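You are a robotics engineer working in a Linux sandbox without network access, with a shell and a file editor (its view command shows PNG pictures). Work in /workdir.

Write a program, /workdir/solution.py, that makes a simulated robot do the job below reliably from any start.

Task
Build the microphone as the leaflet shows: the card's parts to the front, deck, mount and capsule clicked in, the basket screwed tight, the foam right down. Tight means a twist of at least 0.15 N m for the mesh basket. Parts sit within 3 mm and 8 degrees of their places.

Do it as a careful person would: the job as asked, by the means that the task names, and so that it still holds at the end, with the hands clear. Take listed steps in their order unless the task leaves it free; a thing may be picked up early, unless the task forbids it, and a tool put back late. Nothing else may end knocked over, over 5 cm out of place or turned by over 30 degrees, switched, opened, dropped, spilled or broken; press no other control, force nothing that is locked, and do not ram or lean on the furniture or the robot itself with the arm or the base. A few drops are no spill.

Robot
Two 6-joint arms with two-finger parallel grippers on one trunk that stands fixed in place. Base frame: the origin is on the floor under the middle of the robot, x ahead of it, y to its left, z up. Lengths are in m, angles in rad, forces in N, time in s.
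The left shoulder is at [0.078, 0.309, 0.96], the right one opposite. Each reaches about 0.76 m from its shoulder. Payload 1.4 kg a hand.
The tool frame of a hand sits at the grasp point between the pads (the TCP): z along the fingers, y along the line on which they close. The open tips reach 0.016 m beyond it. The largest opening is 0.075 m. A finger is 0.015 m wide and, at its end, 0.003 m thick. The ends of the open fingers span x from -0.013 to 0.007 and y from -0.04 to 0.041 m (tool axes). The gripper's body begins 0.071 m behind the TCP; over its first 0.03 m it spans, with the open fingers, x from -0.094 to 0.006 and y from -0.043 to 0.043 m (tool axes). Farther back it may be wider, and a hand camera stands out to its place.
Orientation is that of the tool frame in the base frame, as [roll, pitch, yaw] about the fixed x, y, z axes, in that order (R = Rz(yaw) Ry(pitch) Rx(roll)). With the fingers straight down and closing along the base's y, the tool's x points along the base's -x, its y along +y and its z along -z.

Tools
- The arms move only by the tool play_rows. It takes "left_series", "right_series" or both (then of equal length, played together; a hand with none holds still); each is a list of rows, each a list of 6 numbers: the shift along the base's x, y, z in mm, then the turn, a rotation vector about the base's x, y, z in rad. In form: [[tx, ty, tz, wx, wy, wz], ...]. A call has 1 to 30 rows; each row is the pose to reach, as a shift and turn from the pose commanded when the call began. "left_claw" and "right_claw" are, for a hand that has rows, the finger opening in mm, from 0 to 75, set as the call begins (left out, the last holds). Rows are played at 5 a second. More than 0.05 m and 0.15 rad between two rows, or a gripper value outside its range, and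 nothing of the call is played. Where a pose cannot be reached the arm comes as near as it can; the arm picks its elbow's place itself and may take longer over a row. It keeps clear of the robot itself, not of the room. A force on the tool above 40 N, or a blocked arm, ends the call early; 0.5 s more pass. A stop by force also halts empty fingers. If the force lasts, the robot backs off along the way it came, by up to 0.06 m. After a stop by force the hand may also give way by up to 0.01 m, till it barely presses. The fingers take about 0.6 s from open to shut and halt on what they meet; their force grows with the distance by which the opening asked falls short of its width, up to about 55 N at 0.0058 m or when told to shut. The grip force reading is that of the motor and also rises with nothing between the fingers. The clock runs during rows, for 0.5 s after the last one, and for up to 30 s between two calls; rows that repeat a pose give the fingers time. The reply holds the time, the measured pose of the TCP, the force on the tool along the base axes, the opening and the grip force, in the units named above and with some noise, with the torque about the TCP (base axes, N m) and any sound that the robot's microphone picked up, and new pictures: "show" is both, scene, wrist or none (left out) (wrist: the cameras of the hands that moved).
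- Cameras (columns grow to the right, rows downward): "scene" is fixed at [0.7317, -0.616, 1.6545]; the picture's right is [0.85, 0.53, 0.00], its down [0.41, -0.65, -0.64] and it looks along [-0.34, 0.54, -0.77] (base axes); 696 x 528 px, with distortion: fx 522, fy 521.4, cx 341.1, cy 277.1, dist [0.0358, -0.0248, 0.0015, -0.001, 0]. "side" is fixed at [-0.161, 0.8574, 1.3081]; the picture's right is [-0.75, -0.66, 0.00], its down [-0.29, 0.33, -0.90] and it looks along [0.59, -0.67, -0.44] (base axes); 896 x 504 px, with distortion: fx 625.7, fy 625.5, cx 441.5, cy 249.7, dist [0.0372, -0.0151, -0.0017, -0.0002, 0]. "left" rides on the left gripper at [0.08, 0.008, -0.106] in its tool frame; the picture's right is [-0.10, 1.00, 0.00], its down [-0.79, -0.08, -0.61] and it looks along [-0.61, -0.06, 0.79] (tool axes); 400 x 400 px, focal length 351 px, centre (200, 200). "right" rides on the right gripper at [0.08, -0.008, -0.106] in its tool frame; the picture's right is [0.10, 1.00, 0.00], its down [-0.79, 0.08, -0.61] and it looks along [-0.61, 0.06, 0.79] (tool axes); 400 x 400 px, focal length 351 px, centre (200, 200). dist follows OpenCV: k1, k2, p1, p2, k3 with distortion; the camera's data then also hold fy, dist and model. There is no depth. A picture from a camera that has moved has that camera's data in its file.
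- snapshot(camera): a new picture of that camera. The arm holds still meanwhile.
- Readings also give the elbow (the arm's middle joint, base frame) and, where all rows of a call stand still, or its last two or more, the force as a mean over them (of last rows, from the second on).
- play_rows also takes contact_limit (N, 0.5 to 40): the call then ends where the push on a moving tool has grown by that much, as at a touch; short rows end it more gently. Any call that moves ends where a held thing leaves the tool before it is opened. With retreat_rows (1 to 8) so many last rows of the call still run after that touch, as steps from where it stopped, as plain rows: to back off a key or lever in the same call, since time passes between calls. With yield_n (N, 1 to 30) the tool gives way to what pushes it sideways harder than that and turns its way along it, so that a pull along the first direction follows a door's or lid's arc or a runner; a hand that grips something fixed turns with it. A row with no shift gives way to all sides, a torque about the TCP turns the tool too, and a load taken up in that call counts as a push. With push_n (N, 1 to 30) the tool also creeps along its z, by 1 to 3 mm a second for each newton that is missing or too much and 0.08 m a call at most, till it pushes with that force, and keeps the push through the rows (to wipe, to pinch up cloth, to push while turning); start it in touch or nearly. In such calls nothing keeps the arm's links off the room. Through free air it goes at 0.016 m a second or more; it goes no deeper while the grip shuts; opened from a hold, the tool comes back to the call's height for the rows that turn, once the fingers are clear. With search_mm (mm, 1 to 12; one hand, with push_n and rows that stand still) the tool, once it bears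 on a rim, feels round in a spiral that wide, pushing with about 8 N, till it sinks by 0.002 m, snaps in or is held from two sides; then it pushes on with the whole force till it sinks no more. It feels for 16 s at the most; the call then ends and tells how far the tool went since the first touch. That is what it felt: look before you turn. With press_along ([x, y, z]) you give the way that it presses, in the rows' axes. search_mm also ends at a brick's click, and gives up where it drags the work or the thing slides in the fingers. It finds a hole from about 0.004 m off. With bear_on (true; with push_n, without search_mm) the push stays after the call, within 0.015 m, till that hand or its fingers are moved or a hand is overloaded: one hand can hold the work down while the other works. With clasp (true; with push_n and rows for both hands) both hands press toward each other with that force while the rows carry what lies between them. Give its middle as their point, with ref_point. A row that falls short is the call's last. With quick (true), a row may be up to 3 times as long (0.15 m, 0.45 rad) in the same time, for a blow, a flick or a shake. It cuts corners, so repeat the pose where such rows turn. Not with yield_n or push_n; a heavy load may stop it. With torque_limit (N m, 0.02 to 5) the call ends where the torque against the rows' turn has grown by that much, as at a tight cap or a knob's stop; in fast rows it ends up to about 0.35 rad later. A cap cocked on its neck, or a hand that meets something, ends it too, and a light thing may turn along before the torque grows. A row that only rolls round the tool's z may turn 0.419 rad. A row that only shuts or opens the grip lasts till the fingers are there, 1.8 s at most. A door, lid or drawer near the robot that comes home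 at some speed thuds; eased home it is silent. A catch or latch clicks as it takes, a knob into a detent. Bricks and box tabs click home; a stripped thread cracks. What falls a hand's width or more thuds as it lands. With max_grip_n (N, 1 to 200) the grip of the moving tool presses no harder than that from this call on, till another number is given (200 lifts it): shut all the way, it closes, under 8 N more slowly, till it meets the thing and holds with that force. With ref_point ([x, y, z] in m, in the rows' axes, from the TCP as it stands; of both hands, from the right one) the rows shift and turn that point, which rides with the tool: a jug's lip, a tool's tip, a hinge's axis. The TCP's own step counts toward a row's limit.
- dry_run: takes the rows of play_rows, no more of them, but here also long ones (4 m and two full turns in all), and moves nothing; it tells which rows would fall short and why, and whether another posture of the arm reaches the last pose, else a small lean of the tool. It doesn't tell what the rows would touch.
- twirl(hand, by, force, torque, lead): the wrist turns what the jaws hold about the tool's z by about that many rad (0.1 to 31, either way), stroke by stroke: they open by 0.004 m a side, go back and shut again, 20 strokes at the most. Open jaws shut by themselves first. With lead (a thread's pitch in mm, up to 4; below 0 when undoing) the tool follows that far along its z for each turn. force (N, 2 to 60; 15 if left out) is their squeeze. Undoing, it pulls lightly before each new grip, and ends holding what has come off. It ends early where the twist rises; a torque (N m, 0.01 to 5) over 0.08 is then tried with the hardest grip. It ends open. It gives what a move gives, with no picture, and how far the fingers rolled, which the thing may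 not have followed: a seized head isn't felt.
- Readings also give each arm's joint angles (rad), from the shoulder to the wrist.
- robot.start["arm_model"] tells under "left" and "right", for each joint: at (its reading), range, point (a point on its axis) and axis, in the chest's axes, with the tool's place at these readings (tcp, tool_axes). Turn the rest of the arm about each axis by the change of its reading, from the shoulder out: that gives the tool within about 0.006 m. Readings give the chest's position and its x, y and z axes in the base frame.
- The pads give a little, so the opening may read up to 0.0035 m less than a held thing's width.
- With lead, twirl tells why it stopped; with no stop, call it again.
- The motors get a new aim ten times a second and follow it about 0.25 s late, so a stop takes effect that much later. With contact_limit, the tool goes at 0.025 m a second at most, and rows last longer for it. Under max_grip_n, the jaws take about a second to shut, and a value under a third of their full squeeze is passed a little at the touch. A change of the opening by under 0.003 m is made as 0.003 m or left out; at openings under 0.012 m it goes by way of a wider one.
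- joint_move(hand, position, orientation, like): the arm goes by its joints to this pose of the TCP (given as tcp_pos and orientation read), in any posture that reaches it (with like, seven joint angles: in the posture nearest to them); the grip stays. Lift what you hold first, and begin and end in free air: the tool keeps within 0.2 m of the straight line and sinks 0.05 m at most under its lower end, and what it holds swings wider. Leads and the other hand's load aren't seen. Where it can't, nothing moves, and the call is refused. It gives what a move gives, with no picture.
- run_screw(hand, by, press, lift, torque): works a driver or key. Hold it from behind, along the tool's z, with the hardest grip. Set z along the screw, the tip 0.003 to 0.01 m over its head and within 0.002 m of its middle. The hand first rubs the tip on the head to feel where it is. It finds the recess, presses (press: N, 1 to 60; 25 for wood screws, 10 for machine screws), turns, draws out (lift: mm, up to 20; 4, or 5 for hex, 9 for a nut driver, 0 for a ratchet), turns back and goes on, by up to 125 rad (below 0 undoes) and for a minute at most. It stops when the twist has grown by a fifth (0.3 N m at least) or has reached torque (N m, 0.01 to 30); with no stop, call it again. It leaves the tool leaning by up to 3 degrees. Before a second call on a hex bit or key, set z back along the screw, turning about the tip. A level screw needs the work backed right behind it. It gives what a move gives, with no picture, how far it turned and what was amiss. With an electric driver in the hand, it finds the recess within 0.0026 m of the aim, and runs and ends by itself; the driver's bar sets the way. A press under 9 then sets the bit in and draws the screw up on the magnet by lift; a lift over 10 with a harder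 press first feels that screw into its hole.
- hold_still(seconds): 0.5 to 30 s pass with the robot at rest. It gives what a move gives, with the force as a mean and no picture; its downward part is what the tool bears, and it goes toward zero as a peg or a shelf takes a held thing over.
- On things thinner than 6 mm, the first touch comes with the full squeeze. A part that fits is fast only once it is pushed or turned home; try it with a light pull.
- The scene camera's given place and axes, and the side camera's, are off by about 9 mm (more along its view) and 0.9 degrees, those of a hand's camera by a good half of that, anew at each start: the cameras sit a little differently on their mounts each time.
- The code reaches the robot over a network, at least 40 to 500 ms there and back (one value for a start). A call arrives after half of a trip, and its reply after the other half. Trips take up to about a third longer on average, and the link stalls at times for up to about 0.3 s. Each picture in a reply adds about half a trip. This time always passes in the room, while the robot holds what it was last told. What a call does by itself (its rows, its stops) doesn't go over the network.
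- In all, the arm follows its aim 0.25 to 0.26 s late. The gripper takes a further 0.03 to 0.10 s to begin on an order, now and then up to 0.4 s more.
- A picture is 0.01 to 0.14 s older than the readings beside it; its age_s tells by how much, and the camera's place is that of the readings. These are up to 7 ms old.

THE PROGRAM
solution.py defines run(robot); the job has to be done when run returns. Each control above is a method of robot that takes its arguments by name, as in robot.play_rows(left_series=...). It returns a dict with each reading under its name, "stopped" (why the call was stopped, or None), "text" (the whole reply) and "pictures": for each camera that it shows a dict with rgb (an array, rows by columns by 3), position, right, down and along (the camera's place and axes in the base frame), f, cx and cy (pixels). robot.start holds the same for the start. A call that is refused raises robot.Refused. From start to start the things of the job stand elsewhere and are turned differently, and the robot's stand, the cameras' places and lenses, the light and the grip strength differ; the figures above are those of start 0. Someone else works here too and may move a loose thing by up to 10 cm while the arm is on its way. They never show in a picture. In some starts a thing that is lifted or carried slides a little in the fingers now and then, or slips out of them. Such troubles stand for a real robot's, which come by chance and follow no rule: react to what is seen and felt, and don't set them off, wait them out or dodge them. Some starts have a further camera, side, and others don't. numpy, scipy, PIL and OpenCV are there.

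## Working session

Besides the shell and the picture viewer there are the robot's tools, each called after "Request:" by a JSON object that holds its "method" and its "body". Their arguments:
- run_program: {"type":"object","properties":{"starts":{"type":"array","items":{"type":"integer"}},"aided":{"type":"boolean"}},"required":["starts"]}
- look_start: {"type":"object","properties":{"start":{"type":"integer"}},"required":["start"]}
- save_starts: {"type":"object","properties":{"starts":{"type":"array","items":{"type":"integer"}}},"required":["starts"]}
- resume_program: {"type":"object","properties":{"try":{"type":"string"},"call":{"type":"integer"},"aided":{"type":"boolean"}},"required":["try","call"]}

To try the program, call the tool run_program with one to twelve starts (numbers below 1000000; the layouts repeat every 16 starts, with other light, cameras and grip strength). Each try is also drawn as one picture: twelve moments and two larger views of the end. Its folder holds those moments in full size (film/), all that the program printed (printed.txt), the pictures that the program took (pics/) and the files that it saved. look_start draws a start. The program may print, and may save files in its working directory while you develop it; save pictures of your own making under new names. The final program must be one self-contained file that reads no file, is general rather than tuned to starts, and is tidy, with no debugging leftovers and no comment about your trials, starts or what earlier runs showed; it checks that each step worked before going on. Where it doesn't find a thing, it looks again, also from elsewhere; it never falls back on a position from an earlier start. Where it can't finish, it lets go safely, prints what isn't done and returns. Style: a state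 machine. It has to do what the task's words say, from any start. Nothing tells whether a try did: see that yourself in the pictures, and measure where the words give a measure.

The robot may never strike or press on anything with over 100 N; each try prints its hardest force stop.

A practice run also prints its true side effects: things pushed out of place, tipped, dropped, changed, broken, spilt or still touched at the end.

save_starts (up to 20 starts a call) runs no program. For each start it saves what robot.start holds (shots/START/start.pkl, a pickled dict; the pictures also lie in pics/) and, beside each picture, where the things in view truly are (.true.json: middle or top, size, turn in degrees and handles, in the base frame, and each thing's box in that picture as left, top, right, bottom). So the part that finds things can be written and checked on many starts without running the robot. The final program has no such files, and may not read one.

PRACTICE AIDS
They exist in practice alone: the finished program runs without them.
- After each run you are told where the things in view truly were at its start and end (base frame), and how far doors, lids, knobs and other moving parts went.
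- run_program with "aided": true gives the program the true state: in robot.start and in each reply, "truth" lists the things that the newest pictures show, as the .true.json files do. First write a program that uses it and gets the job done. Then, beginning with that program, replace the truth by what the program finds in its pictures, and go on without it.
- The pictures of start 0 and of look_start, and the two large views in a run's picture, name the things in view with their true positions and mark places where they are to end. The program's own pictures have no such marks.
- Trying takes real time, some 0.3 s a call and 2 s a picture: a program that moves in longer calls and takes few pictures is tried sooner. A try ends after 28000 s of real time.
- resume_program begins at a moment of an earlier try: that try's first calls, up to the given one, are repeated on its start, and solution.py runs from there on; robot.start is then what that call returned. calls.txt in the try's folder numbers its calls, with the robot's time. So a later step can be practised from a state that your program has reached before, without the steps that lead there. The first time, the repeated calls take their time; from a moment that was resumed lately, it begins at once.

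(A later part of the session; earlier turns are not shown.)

```bash
cd /workdir && ls runs | tail -n 20 && wc -l src/*.py
```

```text
049_start71
049_start74
050_start69
050_start70
050_start71
050_start72
050_start75
050_start78
051_start72
051_start78
051_start80
051_start81
051_start82
051_start83
052_start87
052_start89
052_start92
052_start93
052_start95
052_start97
   177 src/m1_geom.py
   232 src/m2_arm.py
   209 src/m3_plan.py
   148 src/m4_shapes.py
   347 src/m5_vision.py
   199 src/m6_parts.py
   300 src/m7_find.py
   245 src/m8_bench.py
   240 src/m9_choose.py
   211 src/ma_hands.py
   148 src/mb_scout.py
   270 src/mc_fitter.py
   187 src/md_job.py
  2913 total
```

```bash
cd /workdir && python3 dev/sum.py 052 | grep -E "^0|TROUBLE|pop|MOVED" | cut -c1-260; cat dev/sum.py
```

```text
052_start87 934 
  32 foot: r50w37>mat [52 MOVED mesh basket [-1. -2. 0.]] r30w37>mat 
  361 capsule: r30w32 [372 STOP stopped in row 7 (right hand): the held thing left the tool; the comma] [373 TROUBLE a move ended early (stopped in row 7 (right hand): the held thing left] find(capsule agr0.65 err[162.4 -47.2 -21.5]) [390 TROUBLE no hand has a
052_start89 729 
  32 foot: l30w37>mat [48 MOVED mesh basket [ 0. -2. 0.]] 
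  198 deck: l20w46 [217 STOP stopped in row 11 (left hand): the held thing left the tool; the comma] [218 TROUBLE a move ended early (stopped in row 11 (left hand): the held thing left] find(deck agr0.93 err[-5.2  2.  -0.7]) l20w46 <265 snap> p24 =xy[0. 0.] z1
  378 basket: r60w45* =xy[1. 4.] z144 yaw48 tilt0 s s s s s s s s s s s s s <645 pop> <648 snap> s TIGHT(19.9: 18 19 22 30 40 deck1) =xy[0. 0.] z138 yaw46 tilt0 
052_start92 720 
  31 foot: r30w37>mat [42 MOVED mesh basket [ 0. -2. 0.]] 
  359 basket: r120w45>mat [378 MOVED mesh basket [-4. 6. -1.]] l90w45* =xy[0. 0.] z141 yaw-12 tilt0 s s s s s s s s s s TIGHT(19.3: 12 5 20 30 46 deck0) =xy[0. 0.] z138 yaw-12 tilt0 
  652 foam: r30w58 [667 STOP stopped in row 1 (right hand): the held thing left the tool; the comma] [667 MOVED foam hood [-2. 1. 0.]] rim(695) =xy[-5. -4.] z180 yaw-43 tilt13 push_home =xy[1. 1.] z154 yaw-41 tilt0
052_start93 720 find(foam agr0.37 err[ 4.7 -0.2 -1.7]) 
  130 tube: l50w46* [141 STOP stopped in row 6 (left hand): the held thing left the tool; the comman] [142 TROUBLE a move ended early (stopped in row 6 (left hand): the held thing left ] [144 MOVED body tube [-2. 0. 0.]] find(tube agr0.86 err[5.  1.4 0.1]) l70
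  341 basket: l60w45* [360 TROUBLE the other hand finds no place to look from] l54w44* [364 TROUBLE the other hand finds no place to look from] l50w44>mat l70w45* [380 TROUBLE the basket is the other way round] find(basket agr0.94 err[ 5.7  2.  -0.1]) l90w45* 
052_start95 619 
  31 foot: l20w37>mat [44 MOVED mesh basket [-1. 2. 0.]] 
  317 basket: r110w45>mat [337 MOVED mesh basket [-2. 0. 0.]] r80w45* =xy[0. 0.] z141 yaw-44 tilt0 s s s s s s s s s <531 pop> <534 snap> s TIGHT(18.9: 18 19 23 21 40 deck-2) =xy[0. 0.] z138 yaw-44 tilt0 
  569 foam: r30w58 [592 STOP stopped in row 1 (right hand): the held thing left the tool; the comma] [593 TROUBLE a move ended early (stopped in row 1 (right hand): the held thing left] r30w54 =xy[0. 0.] z154 yaw-73 tilt0
052_start97 886 find(mount agr0.43 err[123.2  76.4 -15.3]) 
  47 foot: l30w37>mat [68 MOVED mesh basket [-8. -1. 0.]] 
  400 basket: r110w45>mat [410 MOVED mesh basket [17. 3. 0.]] [415 MOVED mesh basket [-5. -1. 0.]] [417 MOVED mesh basket [7. 2. 0.]] [419 MOVED mesh basket [-14. 1. 0.]] [428 MOVED mesh basket [-11. -1. 0.]] [428 TROUBLE the fingers do not get round the baske
"""usage: sum.py RUN...: one condensed paragraph per try"""
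import sys,re,glob
for pat in sys.argv[1:]:
  for f in sorted(glob.glob(f'/workdir/runs/{pat}*/trace.txt')):
    out=[];last=None;cur=None
    for l in open(f):
        w=l.split()
        if len(w)<2 or not w[0].isdigit(): out.append(l.strip()[:150]);continue
        n,k=w[0],w[1]
        if k=='CHOOSE' and w[2]!=cur: cur=w[2];out.append(f'\n  {n} {cur}:')
        elif k=='move': out.append(f"{w[2][0]}{w[5][4:]}w{w[4][1:]}{'>mat' if 'goal=(' in l else '' if 'through=True' in l else '*'}")
        elif k=='HEARD': out.append(f"<{n} {' '.join(w[2:])}>")
        elif k in('TROUBLE','STOP','OUT','MOVED'): out.append(f"[{n} {k} {' '.join(w[2:])[:70]}]")
        elif k=='stroke': out.append(f'TIGHT({w[2]}: '+' '.join(w[-6:])+')' if w[3]=='True' else 's')
        elif k=='press' and int(w[2])>10: out.append(f'p{w[2]}')
        elif k=='sink' and float(w[3][1:])>float(w[2])+3.6: out.append(f'rim({n})')
        elif k in('PUSH_HOME','GIVE_UP'): out.append(k.lower())
        elif k=='find' and cur: out.append(f"find({w[2]} {w[3]} {l[l.find('err'):].strip()})")
        elif k=='find' and (float(w[3][3:])<.62): out.append(f"find({w[2]} {w[3]} {l[l.find('err'):].strip()})")
        elif k=='ex' and w[2]=='T' and 'TRUE' in l and cur==w[3] and last=='CHECK': out.append('='+re.sub(r' +',' ',l[l.find('TRUE')+5:].strip()))
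        if k.isupper() and k not in('HEARD','MOVED','STOP','OUT'): last=k
    print(f.split('/')[-2],n,' '.join(out))
```

```bash
cd /workdir && cat src/ma_hands.py src/mc_fitter.py
```

```text
# ----------------------------------------------------------------------------- handling

SOFT_GRIP = 0.0035
GOOD_MATCH, SURE_MATCH = 0.5, 0.8
PARKED = {hand: frame((0.24, 0.38 * np.sign(SHOULDER[hand][1]), 1.0), tool_axes(0, 0.1)) for hand in HANDS}


class Lost(Trouble):
    """A part is not where it was thought to be."""

    def __init__(self, part):
        super().__init__(f"the {part.name} is not where it was expected")
        self.part = part


class Hands:
    """Moves the arms about, and picks parts up and puts them down."""

    def __init__(self, bench):
        self.bench, self.rig = bench, bench.rig

    def go(self, arm, q, clear_way=True):
        """Move by a free route; the other arm makes way if it has to."""
        route = self.bench.space(arm).route(arm.joints(), q)
        if route is None and clear_way:
            self.park(self.rig.other(arm))
            route = self.bench.space(arm).route(arm.joints(), q)
        if route is None:
            raise Trouble("there is no free route")
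        self.rig.follow(arm, sampled(route, 0.03 if arm.held else 0.04))
        self.check_grip(arm)

    def reach(self, arm, pose):
        self.go(arm, arm.joints_for(pose))

    def park(self, arm):
        q = arm.solve(PARKED[arm.hand])[0]
        if travel(arm.joints(), q) > 0.03:
            self.go(arm, q, clear_way=False)
        if not arm.held and arm.opening < WIDE_OPEN - 0.005:
            self.rig.grip(arm, WIDE_OPEN)

    def get_ready(self, arm, opening=WIDE_OPEN):
        """Give an empty hand the bench to itself, and set its fingers where there is room to."""
        self.park(self.rig.other(arm))
        if Space(arm, self.bench.blocks(), opening=min(opening, WIDE_OPEN)).clearance(arm.joints()[None])[0] < 0.003:
            self.park(arm)
        if abs(arm.opening - opening) > 0.003:
            self.rig.grip(arm, opening)

    def withdraw(self, arm, distance=0.04):
        """Draw the open fingers away from what lies between them."""
        pose = arm.pose()
        ways = unit([Z - pose[:3, 2], Z - 3 * pose[:3, 2], -pose[:3, 2], Z, Z - X, 0.3 * Z - X])
        for goal in shifted(pose, np.vstack([ways, ways / 2]) * distance):
            if arm.solve(goal)[1] > -0.01:
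                self.rig.glide(arm, goal, 0.007)
                return

    def watch(self, arm, point, poses, across):
        """Bring the other hand's camera to see a point from aside and across a direction, clear of this arm at these poses."""
        watcher = self.rig.other(arm)
        q, sight = camera_poses(watcher, point, (0.17, 0.3), (200, 150), 5000)
        eyes = (watcher.pose(q) @ watcher.camera_seat())[:, :3, 3]
        bodies = [self.bench.body(arm, arm.solve(pose)[0]) for pose in poses]
        other = tuple(np.concatenate(part) for part in zip(*bodies))
        cost = (8 * norm(eyes - point) + 2.5 * (unit(sight[:, :2]) @ unit(across[:2])) ** 2 + 4 * (sight[:, 2] + 0.42) ** 2
                + 0.5 * travel(watcher.joints(), q))
        space = Space(watcher, self.bench.blocks(), other)
        for rows in np.array_split(np.argsort(cost), 1 + len(q) // 200):
            gaps = space.clearance(q[rows])
            if np.any(gaps > 0.028):
                self.go(watcher, q[rows[np.where(gaps > 0.028, cost[rows] - 15 * gaps, np.inf).argmin()]], clear_way=False)
                return watcher
        raise Trouble("the other hand finds no place to look from")

    @staticmethod
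    def is_gripping(arm):
        return arm.opening > 0.4 * min(arm.width, 0.012)

    def check_grip(self, arm):
        """Make sure that the fingers have not closed on nothing."""
        if arm.held and not self.is_gripping(arm):
            raise Trouble(f"the {arm.held.name} slipped out")

    def opening_for(self, arm, part, tool, width):
        """The widest opening for the fingers that the things round a part allow."""
        q = arm.solve(backed_off(tool, np.array([[0], [0.015]])))[0]
        spares = np.array([LOOKING_OPENING, 0.014, 0.01, SPARE_OPENING])
        gaps = np.array([Space(arm, self.bench.blocks([part]), opening=min(width + spare, WIDE_OPEN)).clearance(q).min()
                         for spare in spares])
        return width + spares[np.argmax(gaps >= np.minimum(0.3 * spares, gaps[-1] - 0.0003))]

    def sight(self, arm, part, stages=FROM_AFAR):
        """Measure the pose of a part that lies before the hand, also after it has shifted or rolled a little."""
        bench, expected = self.bench, part.pose
        if part.is_guided():
            quality = bench.examine([arm], [part, *bench.beneath(part)], {part: SEATING}, stages)[part].quality
        elif (quality := bench.examine([arm], [part], {part: AT_REST}, stages)[part].quality) < SURE_MATCH and part is not bench.foot:
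            x, y, yaw = grid(np.linspace(-0.024, 0.024, 13), np.linspace(-0.024, 0.024, 13), np.linspace(-0.3, 0.3, 5))
            trials = nudged(expected @ frame(part.shape.centre), np.c_[x, y, 0 * x, 0 * x, 0 * x, yaw]) @ frame(-part.shape.centre)
            quality = bench.examine([arm], [part], {part: AT_REST}, stages, trials)[part].quality
        if quality < GOOD_MATCH:
            raise Lost(part)

    def approach(self, arm, part, tool):
        """Bring the open fingers round a part, getting into line before they come near it. Returns whether they are there."""
        stops, step = np.array([0.036, 0.026, 0.016, 0]), 0.01
        narrow = Space(arm, [], opening=max(arm.opening - 0.016, 0))
        near = narrow.gap(arm.solve(backed_off(tool, stops[1:3, None]))[0], [block.moved(part.pose) for block in part.hull]) < 0
        for stop in stops[np.argmax([*near, True]):]:
            self.rig.glide(arm, backed_off(tool, stop + 0.001 + 0.001 * bool(stop)), step)
            if self.rig.settle(arm, backed_off(tool, stop), Z * 0.01, 0.001 if stop else 0.0008) > (0.006 if stop else 0.004):
                return False
            step = 0.004
        return True

    def take(self, part, move):
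        """Grip a part with the hold chosen for a move."""
        arm = move.arm
        self.get_ready(arm, move.width + LOOKING_OPENING)
        part.pose = part.pose @ inverse(move.turn)
        self.reach(arm, backed_off(part.pose @ move.hold, STANDOFF))
        expected = part.middle()
        self.sight(arm, part)
        if norm(part.middle() - expected) > 0.012:
            raise Lost(part)
        tool = part.pose @ move.hold
        opening = self.opening_for(arm, part, tool, move.width)
        self.rig.grip(arm, opening)
        there = self.approach(arm, part, tool)
        grip = inverse(arm.pose()) @ part.pose
        if there:
            self.rig.grip(arm, 0 if part.squeeze else move.width - SOFT_GRIP, part.squeeze or 200)
        if not there or part.squeeze and abs(arm.opening - move.width + 0.0009) > min(0.004, 0.4 * move.width):
            self.rig.grip(arm, opening)
            self.withdraw(arm)
            raise Lost(part) if there else Trouble(f"the fingers do not get round the {part.name}")
        arm.held, arm.width = part, arm.opening
        arm.grip = shifted(grip, -Y * transform(grip, move.hold[:3, 3])[1])

    def lift(self, arm, height=LIFT):
        arm.burden = 1.1 * arm.held.weight
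        self.rig.glide(arm, shifted(arm.pose(), Z * height), 0.006, free=False)
        arm.burden = arm.held.weight
        self.check_grip(arm)

    def find_in_hand(self, arm, arms=None):
        """Measure how the part sits in the hand, also after it has slid. Returns whether it shows there."""
        part, arms, grip = arm.held, arms or [arm], arm.grip
        if self.bench.examine(arms, [part])[part].quality > 0.65:
            return True
        x, z, turn = grid(np.linspace(-0.016, 0.016, 9), np.linspace(-0.016, 0.016, 9), np.linspace(-0.6, 0.6, 9))
        slides = frame(Z * 0.01) @ frame(np.c_[x, 0 * x, z], about(Y, turn)) @ frame(-Z * 0.01)
        shows = self.bench.examine(arms, [part], trials=arm.pose() @ slides @ grip)[part].quality > 0.4
        arm.grip = arm.grip if shows else grip
        return shows

    def let_go(self, arm, play=RELEASE_OPENING):
        part = arm.held
        self.rig.relax(arm)
        part.pose = arm.pose() @ arm.grip
        self.rig.grip(arm, arm.opening + play + 0.001)
        arm.held = None
        self.withdraw(arm)

    def put(self, arm, pose):
        """Set the held part down."""
        part = arm.held
        self.reach(arm, shifted(pose @ inverse(arm.grip), Z * 0.025))
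        if part is not self.bench.foot:
            self.find_in_hand(arm)
        tool = pose @ inverse(arm.grip)
        self.rig.glide(arm, shifted(tool, Z * 0.008), 0.005)
        self.rig.settle(arm, shifted(tool, Z * 0.006), arm.grip[:3, 3], 0.002, 3)
        self.rig.glide(arm, shifted(tool, -Z * 0.003), 0.002, free=False)
        self.let_go(arm)
        part.pose = frame((*part.pose[:2, 3], pose[2, 3]), pose[:3, :3])
        self.sight(arm, part, (25, *FROM_AFAR))

    def lay_down(self, arm):
        """Get rid of the held part at a near place on the mat."""
        move = Chooser(self.bench, arm.held).putting_down()
        if move is None:
            raise Trouble(f"there is no place to put the {arm.held.name}")
        self.put(arm, move.goal)

    def come_clear(self, arm):
        """After a trouble: see what the hand still holds, and raise it from whatever it is near."""
        if not arm.burden:
            self.rig.relax(arm)
        part, shows = arm.held, True
        if part:
            shows = self.is_gripping(arm) and (part is self.bench.foot or self.find_in_hand(arm))
            part.pose = arm.pose() @ arm.grip
            if not self.is_gripping(arm) or not (shows or part.squeeze):
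                arm.held, arm.burden = None, 0.0
                self.bench.lose(part)
        if arm.held and part.is_guided():
            if part.rise() < part.engaged + 0.002:
                self.let_go(arm)
            else:
                self.lift(arm, part.mouths[0] + HOVER - part.rise())
        space = self.bench.space(arm, self.bench.lost)
        exits = [q for q in space.exits(arm.joints()) if space.is_free(arm.joints(), q, 0.01)]
        if exits and arm.pose()[2, 3] < MAT + 0.13:
            self.rig.follow(arm, sampled([arm.joints(), max(exits, key=lambda q: arm.pose(q)[2, 3])], 0.015))
        if arm.held and not shows:
            self.lay_down(arm)


# ----------------------------------------------------------------------------- fitting parts

CLICK_FORCES = np.array([18, 21, 24, 28, 32])


def pushing(forces, lever):
    """Wrenches at the TCP for downward forces that act at the end of a lever from it."""
    down = -Z * np.asarray(forces, float)[..., None]
    return np.concatenate(np.broadcast_arrays(down, np.cross(lever, down)), -1)


class Fitter:
    """Puts parts into the microphone with one hand, while the other hand's camera watches."""

    def __init__(self, hands):
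        self.hands, self.bench, self.rig = hands, hands.bench, hands.rig

    @staticmethod
    def height(arm):
        """How far the held part is above its home."""
        return (inverse(arm.held.home()) @ arm.pose() @ arm.grip)[2, 3]

    @staticmethod
    def tool_for(arm, rise):
        """The tool's pose that has the held part so far above its home."""
        return arm.held.home() @ frame(Z * rise) @ inverse(arm.grip)

    @staticmethod
    def pitched(arm, q, rise):
        """Joint angles from which the held part is higher by the shoulder's pitch alone."""
        return q + np.multiply.outer(rise / jacobian(q, arm.grip[:3, 3])[2, 1], np.eye(6)[1])

    def look(self, arm, stages=FROM_NEAR):
        """Measure the held part against the microphone with both cameras."""
        self.hands.check_grip(arm)
        arms, part, stack = [arm, self.rig.other(arm)], arm.held, self.bench.beneath(arm.held)
        grip = arm.grip
        seen = self.bench.examine(arms, [part, *stack], stages=stages)
        if np.average([seen[p].quality for p in stack], weights=[seen[p].points + 1 for p in stack]) < GOOD_MATCH:
            raise Lost(self.bench.foot)
        if seen[part].quality < 0.6:
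            if not self.hands.find_in_hand(arm, arms):
                raise Trouble(f"the {part.name} does not show in the hand")
            self.bench.examine(arms, [part, *stack], stages=FROM_NEAR)
        slide = difference(arm.grip, grip)
        if norm(slide[:3]) > 0.008 or norm(slide[3:]) > 0.15:
            raise Trouble(f"the {part.name} has slid in the fingers")

    def hover(self, arm, low):
        """Bring the held part over the microphone, and the other hand to watch it go down so low."""
        part = arm.held
        hover, lowest = self.tool_for(arm, part.mouths[0] + HOVER), self.tool_for(arm, low)
        self.hands.reach(arm, hover)
        mouth = transform(part.home(), Z * part.mouths[0])
        self.hands.watch(arm, mouth, [hover, lowest, backed_off(lowest, 0.04), shifted(lowest, -Z * 0.04)],
                         mouth - transform(hover, arm.camera_seat()[:3, 3]))
        self.look(arm, FROM_AFAR)

    def align(self, arm, mouth):
        """Bring the held part to where the shoulder's pitch alone takes it into a mouth at that height."""
        def above(rise):
            return arm.pose(self.pitched(arm, arm.joints_for(self.tool_for(arm, mouth)), rise))

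        self.rig.glide(arm, above(0.005), 0.004)
        for _ in range(4):
            self.rig.settle(arm, above(0.004), arm.grip[:3, 3], 0.0004, upright=0.25)
            self.look(arm)
            miss = difference(above(self.height(arm) - mouth) @ arm.grip, arm.pose() @ arm.grip)
            if norm(miss[:2]) < 0.0007 and norm(miss[3:]) < 0.035:
                return
        if norm(miss[:2]) > 0.003 or norm(miss[3:]) > 0.1:
            raise Trouble(f"the {arm.held.name} does not come into line")

    def sink(self, arm, rise):
        """Lower the held part to a height without moving it aside."""
        drop = rise - self.height(arm)
        steps = np.linspace(0, drop, 3 + int(abs(drop) / 0.002))[1:]
        self.rig.follow(arm, self.pitched(arm, arm.joints(), steps), free=False)

    def enter(self, arm, mouth):
        """Try to get the held part into a mouth at that height."""
        for _ in range(4):
            self.align(arm, mouth)
            self.sink(arm, mouth - 0.006)
            for force in (0, 3, 6):
                if force:
                    self.press(arm, force)
                if self.height(arm) < mouth - 0.0022 - 0.0001 * force:
                    return True
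            self.rig.relax(arm)
            self.sink(arm, mouth + 0.004)
        return False

    def lower(self, arm, rise):
        """Slide the held part down its guides to a height, or until it stops."""
        while (left := self.height(arm) - rise) > 0.002:
            self.rig.glide(arm, self.tool_for(arm, rise + max(left - 0.012, 0)), 0.004, free=False)
            if self.height(arm) - rise > left - 0.001:
                return

    def press(self, arm, force):
        """Push the held part straight down for a moment."""
        forces = force * np.array([0.3, 0.55, 0.75, 0.9, 1, 1, 1, 0.7, 0.35, 0])
        self.rig.follow(arm, [arm.joints()] * len(forces), pushing(forces, arm.pose()[:3, :3] @ arm.grip[:3, 3]))

    def click(self, arm, part, topmost):
        """Grip a part and push it ever harder, till all the clips up to the topmost part have caught."""
        for force in CLICK_FORCES[CLICK_FORCES >= part.click]:
            if self.bench.open_clips(topmost) > 0:
                self.rig.grip(arm, 0, max(part.squeeze, 2 * force))
                self.press(arm, force)

    def push_home(self, arm):
        """Push the held part to its seat."""
        part = arm.held
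        self.lower(arm, 0.002 if part.click else part.engaged)
        self.press(arm, 6 if part.click else 3)
        if part.click:
            self.click(arm, part, part)

    def insert(self, arm, through):
        """Bring the held part into its guides, and with through right down to its seat. Ends with it let go."""
        part = arm.held
        low = 0.0 if through else part.engaged
        self.hover(arm, low)
        if not self.enter(arm, part.mouths[0]):
            raise Trouble(f"the {part.name} does not go in")
        for mouth in part.mouths[1:]:
            self.lower(arm, mouth + 0.006)
            if mouth < part.engaged:
                self.align(arm, mouth)
                self.sink(arm, part.engaged)
            elif not self.enter(arm, mouth):
                self.sink(arm, mouth - 0.002)
        if through and part.click:
            self.push_home(arm)
        else:
            self.lower(arm, part.engaged)
            if part.click:
                self.press(arm, 3)
        self.hands.let_go(arm)

    def measure(self, part, arm):
        """See how far down its guides a part has gone."""
        seen = self.bench.examine([arm], [part, *self.bench.beneath(part)], {part: SEATING}, FROM_AFAR, part.way_home())
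        if seen[part].quality < GOOD_MATCH or not part.is_guided():
            raise Lost(part)
        part.pose = part.likest(part.pose, part.home())

    def tamp(self, part):
        """Press a part down by its top, with the fingertips."""
        arm, tool = Chooser(self.bench, part).tamping()
        self.hands.get_ready(arm, TAMPING_OPENING)
        self.hands.reach(arm, shifted(tool, Z * 0.03))
        self.rig.glide(arm, shifted(tool, Z * 0.004))
        self.rig.settle(arm, shifted(tool, Z * 0.003), Z * FINGER_TIP, 0.001)
        force = 2
        while force < 11 and (drop := tool[2, 3] - arm.pose()[2, 3]) < part.rise() + 0.003:
            push = pushing(force, tool[:3, :3] @ [TIP_HALF, 0, FINGER_TIP])
            self.rig.follow(arm, [arm.joints_for(shifted(tool, -Z * (drop + 0.002)))], push)
            force += 2 * (tool[2, 3] - arm.pose()[2, 3] < drop + 0.002)
        self.rig.relax(arm)
        self.rig.glide(arm, shifted(tool, Z * 0.02))


# ----------------------------------------------------------------------------- screwing the basket down

FREE_TWIST, RISING_TWIST, TIGHT_TWIST = 0.008, 0.01, 0.028
FREE_TURN, LONGEST_TURN, MOST_STROKES = 17.8, 32, 45


class Screwer:
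    """Turns the basket stroke by stroke. The soft joints fall short of a turn in proportion to the twist."""

    def __init__(self, fitter, basket):
        self.fitter, self.hands, self.bench, self.rig = fitter, fitter.hands, fitter.bench, fitter.rig
        self.basket, self.width = basket, basket.holds.widths[0]
        self.turned, self.shortfalls = 0.0, [FREE_TWIST] * 3

    def excess(self):
        """How much more the last step fell short than one on the free thread."""
        return self.shortfalls[-1] - min(np.median(self.shortfalls), 2 * FREE_TWIST)

    def is_near_seat(self):
        return self.turned > FREE_TURN or self.excess() > RISING_TWIST

    def twist(self, arm, first, last, push):
        """Turn the hand slowly clockwise round the basket's axis, from wherever the basket has drawn it."""
        def turn(angles):
            return frame(axis) @ turned(Z, -angles) @ frame(-axis) @ arm.pose()

        axis = self.basket.pose[:3, 3]
        rows = 3 + int(np.abs(arm.joints_for(turn(last)) - arm.joints())[:5].max() / 0.025)
        tools = turn(np.linspace(first, last, rows + 1)[1:])
        self.rig.follow(arm, arm.joints_for(tools), pushing(push, axis - tools[:, :3, 3]))

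    def stroke(self, arm, length):
        """Grip the basket, turn it by up to so much and let go. Returns whether it has become tight.

        A deck that jumps out of its clip turns along; it is turned back, and mostly catches again as the fingers open.
        """
        careful, clips, behind, tight = self.is_near_seat(), self.rig.clips(), 0.0, False
        step, squeeze, push = (0.04, 25, 12) if careful else (2 * STROKE_STEP, 14, 8)
        self.rig.grip(arm, 0, squeeze)
        if abs(arm.opening - self.width) > 0.005:
            raise Trouble("the fingers missed the basket")
        for _ in range(int(length / step + 0.01)):
            before = arm.pose()
            self.twist(arm, behind, behind + step, push)
            went = difference(before, arm.pose())[5]
            if self.rig.clips() < clips:
                self.twist(arm, 0, step / 2 - went - FREE_TWIST, push)
                break
            self.turned, behind = self.turned + went, behind + step - went
            self.shortfalls.append(behind)
            tight = careful and self.excess() >= TIGHT_TWIST
            if tight or careful != self.is_near_seat():
                break
        self.rig.relax(arm)
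        self.rig.grip(arm, self.width + STROKE_OPENING, rows=3)
        return tight

    def refasten(self, arm, tool):
        """Press the deck back into its clip, with the fingers reaching down past the basket to its ring."""
        deck = self.basket.base
        low = shifted(tool, Z * (deck.pose[2, 3] + 0.008 - transform(tool, [TIP_HALF, 0, FINGER_TIP])[2]))
        self.rig.glide(arm, low, 0.005)
        self.rig.settle(arm, low, Z * 0.01, 0.0007)
        arm.grip = inverse(arm.pose()) @ deck.pose
        self.fitter.click(arm, deck, self.basket)
        self.rig.relax(arm)
        self.rig.grip(arm, self.width + STROKE_OPENING, rows=3)
        self.rig.glide(arm, tool, 0.005)
        if self.bench.open_clips(self.basket) > 0:
            raise Trouble("the deck does not go back into its clip")

    def swing(self, arm, tools, goal):
        """Move the open hand along a stroke to the pose with that number."""
        path = arm.joints_for(tools)
        here = travel(arm.joints(), path).argmin()
        self.rig.follow(arm, path[np.linspace(here, goal, abs(here - goal) + 1).round().astype(int)])

    def tighten(self):
        """Screw the basket down until the twist shows it to be tight."""
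        basket = self.basket
        arm, holds = Chooser(self.bench, basket).screwing_stroke()
        if arm is None:
            raise Trouble("no hand can turn the basket")
        middle, tight = len(holds) // 2, False
        self.hands.get_ready(arm, self.width + LOOKING_OPENING)
        self.hands.reach(arm, backed_off(shifted(holds[middle], basket.pose[:3, 3]), STANDOFF))
        self.fitter.measure(basket, arm)
        tools = shifted(holds, basket.pose[:3, 3])
        self.rig.glide(arm, tools[middle])
        for _ in range(MOST_STROKES):
            if self.bench.open_clips(basket) > 0:
                self.swing(arm, tools, middle)
                self.refasten(arm, tools[middle])
            if tight or self.turned > LONGEST_TURN:
                break
            self.swing(arm, tools, 0)
            self.rig.settle(arm, tools[0], tolerance=0.0007, tries=3)
            tight = self.stroke(arm, (len(tools) - 1) * STROKE_STEP)
        self.swing(arm, tools, middle)
        self.hands.withdraw(arm, STANDOFF)
        if not tight:
            self.turned = 0.0
            raise Trouble("the basket does not get tight")
```

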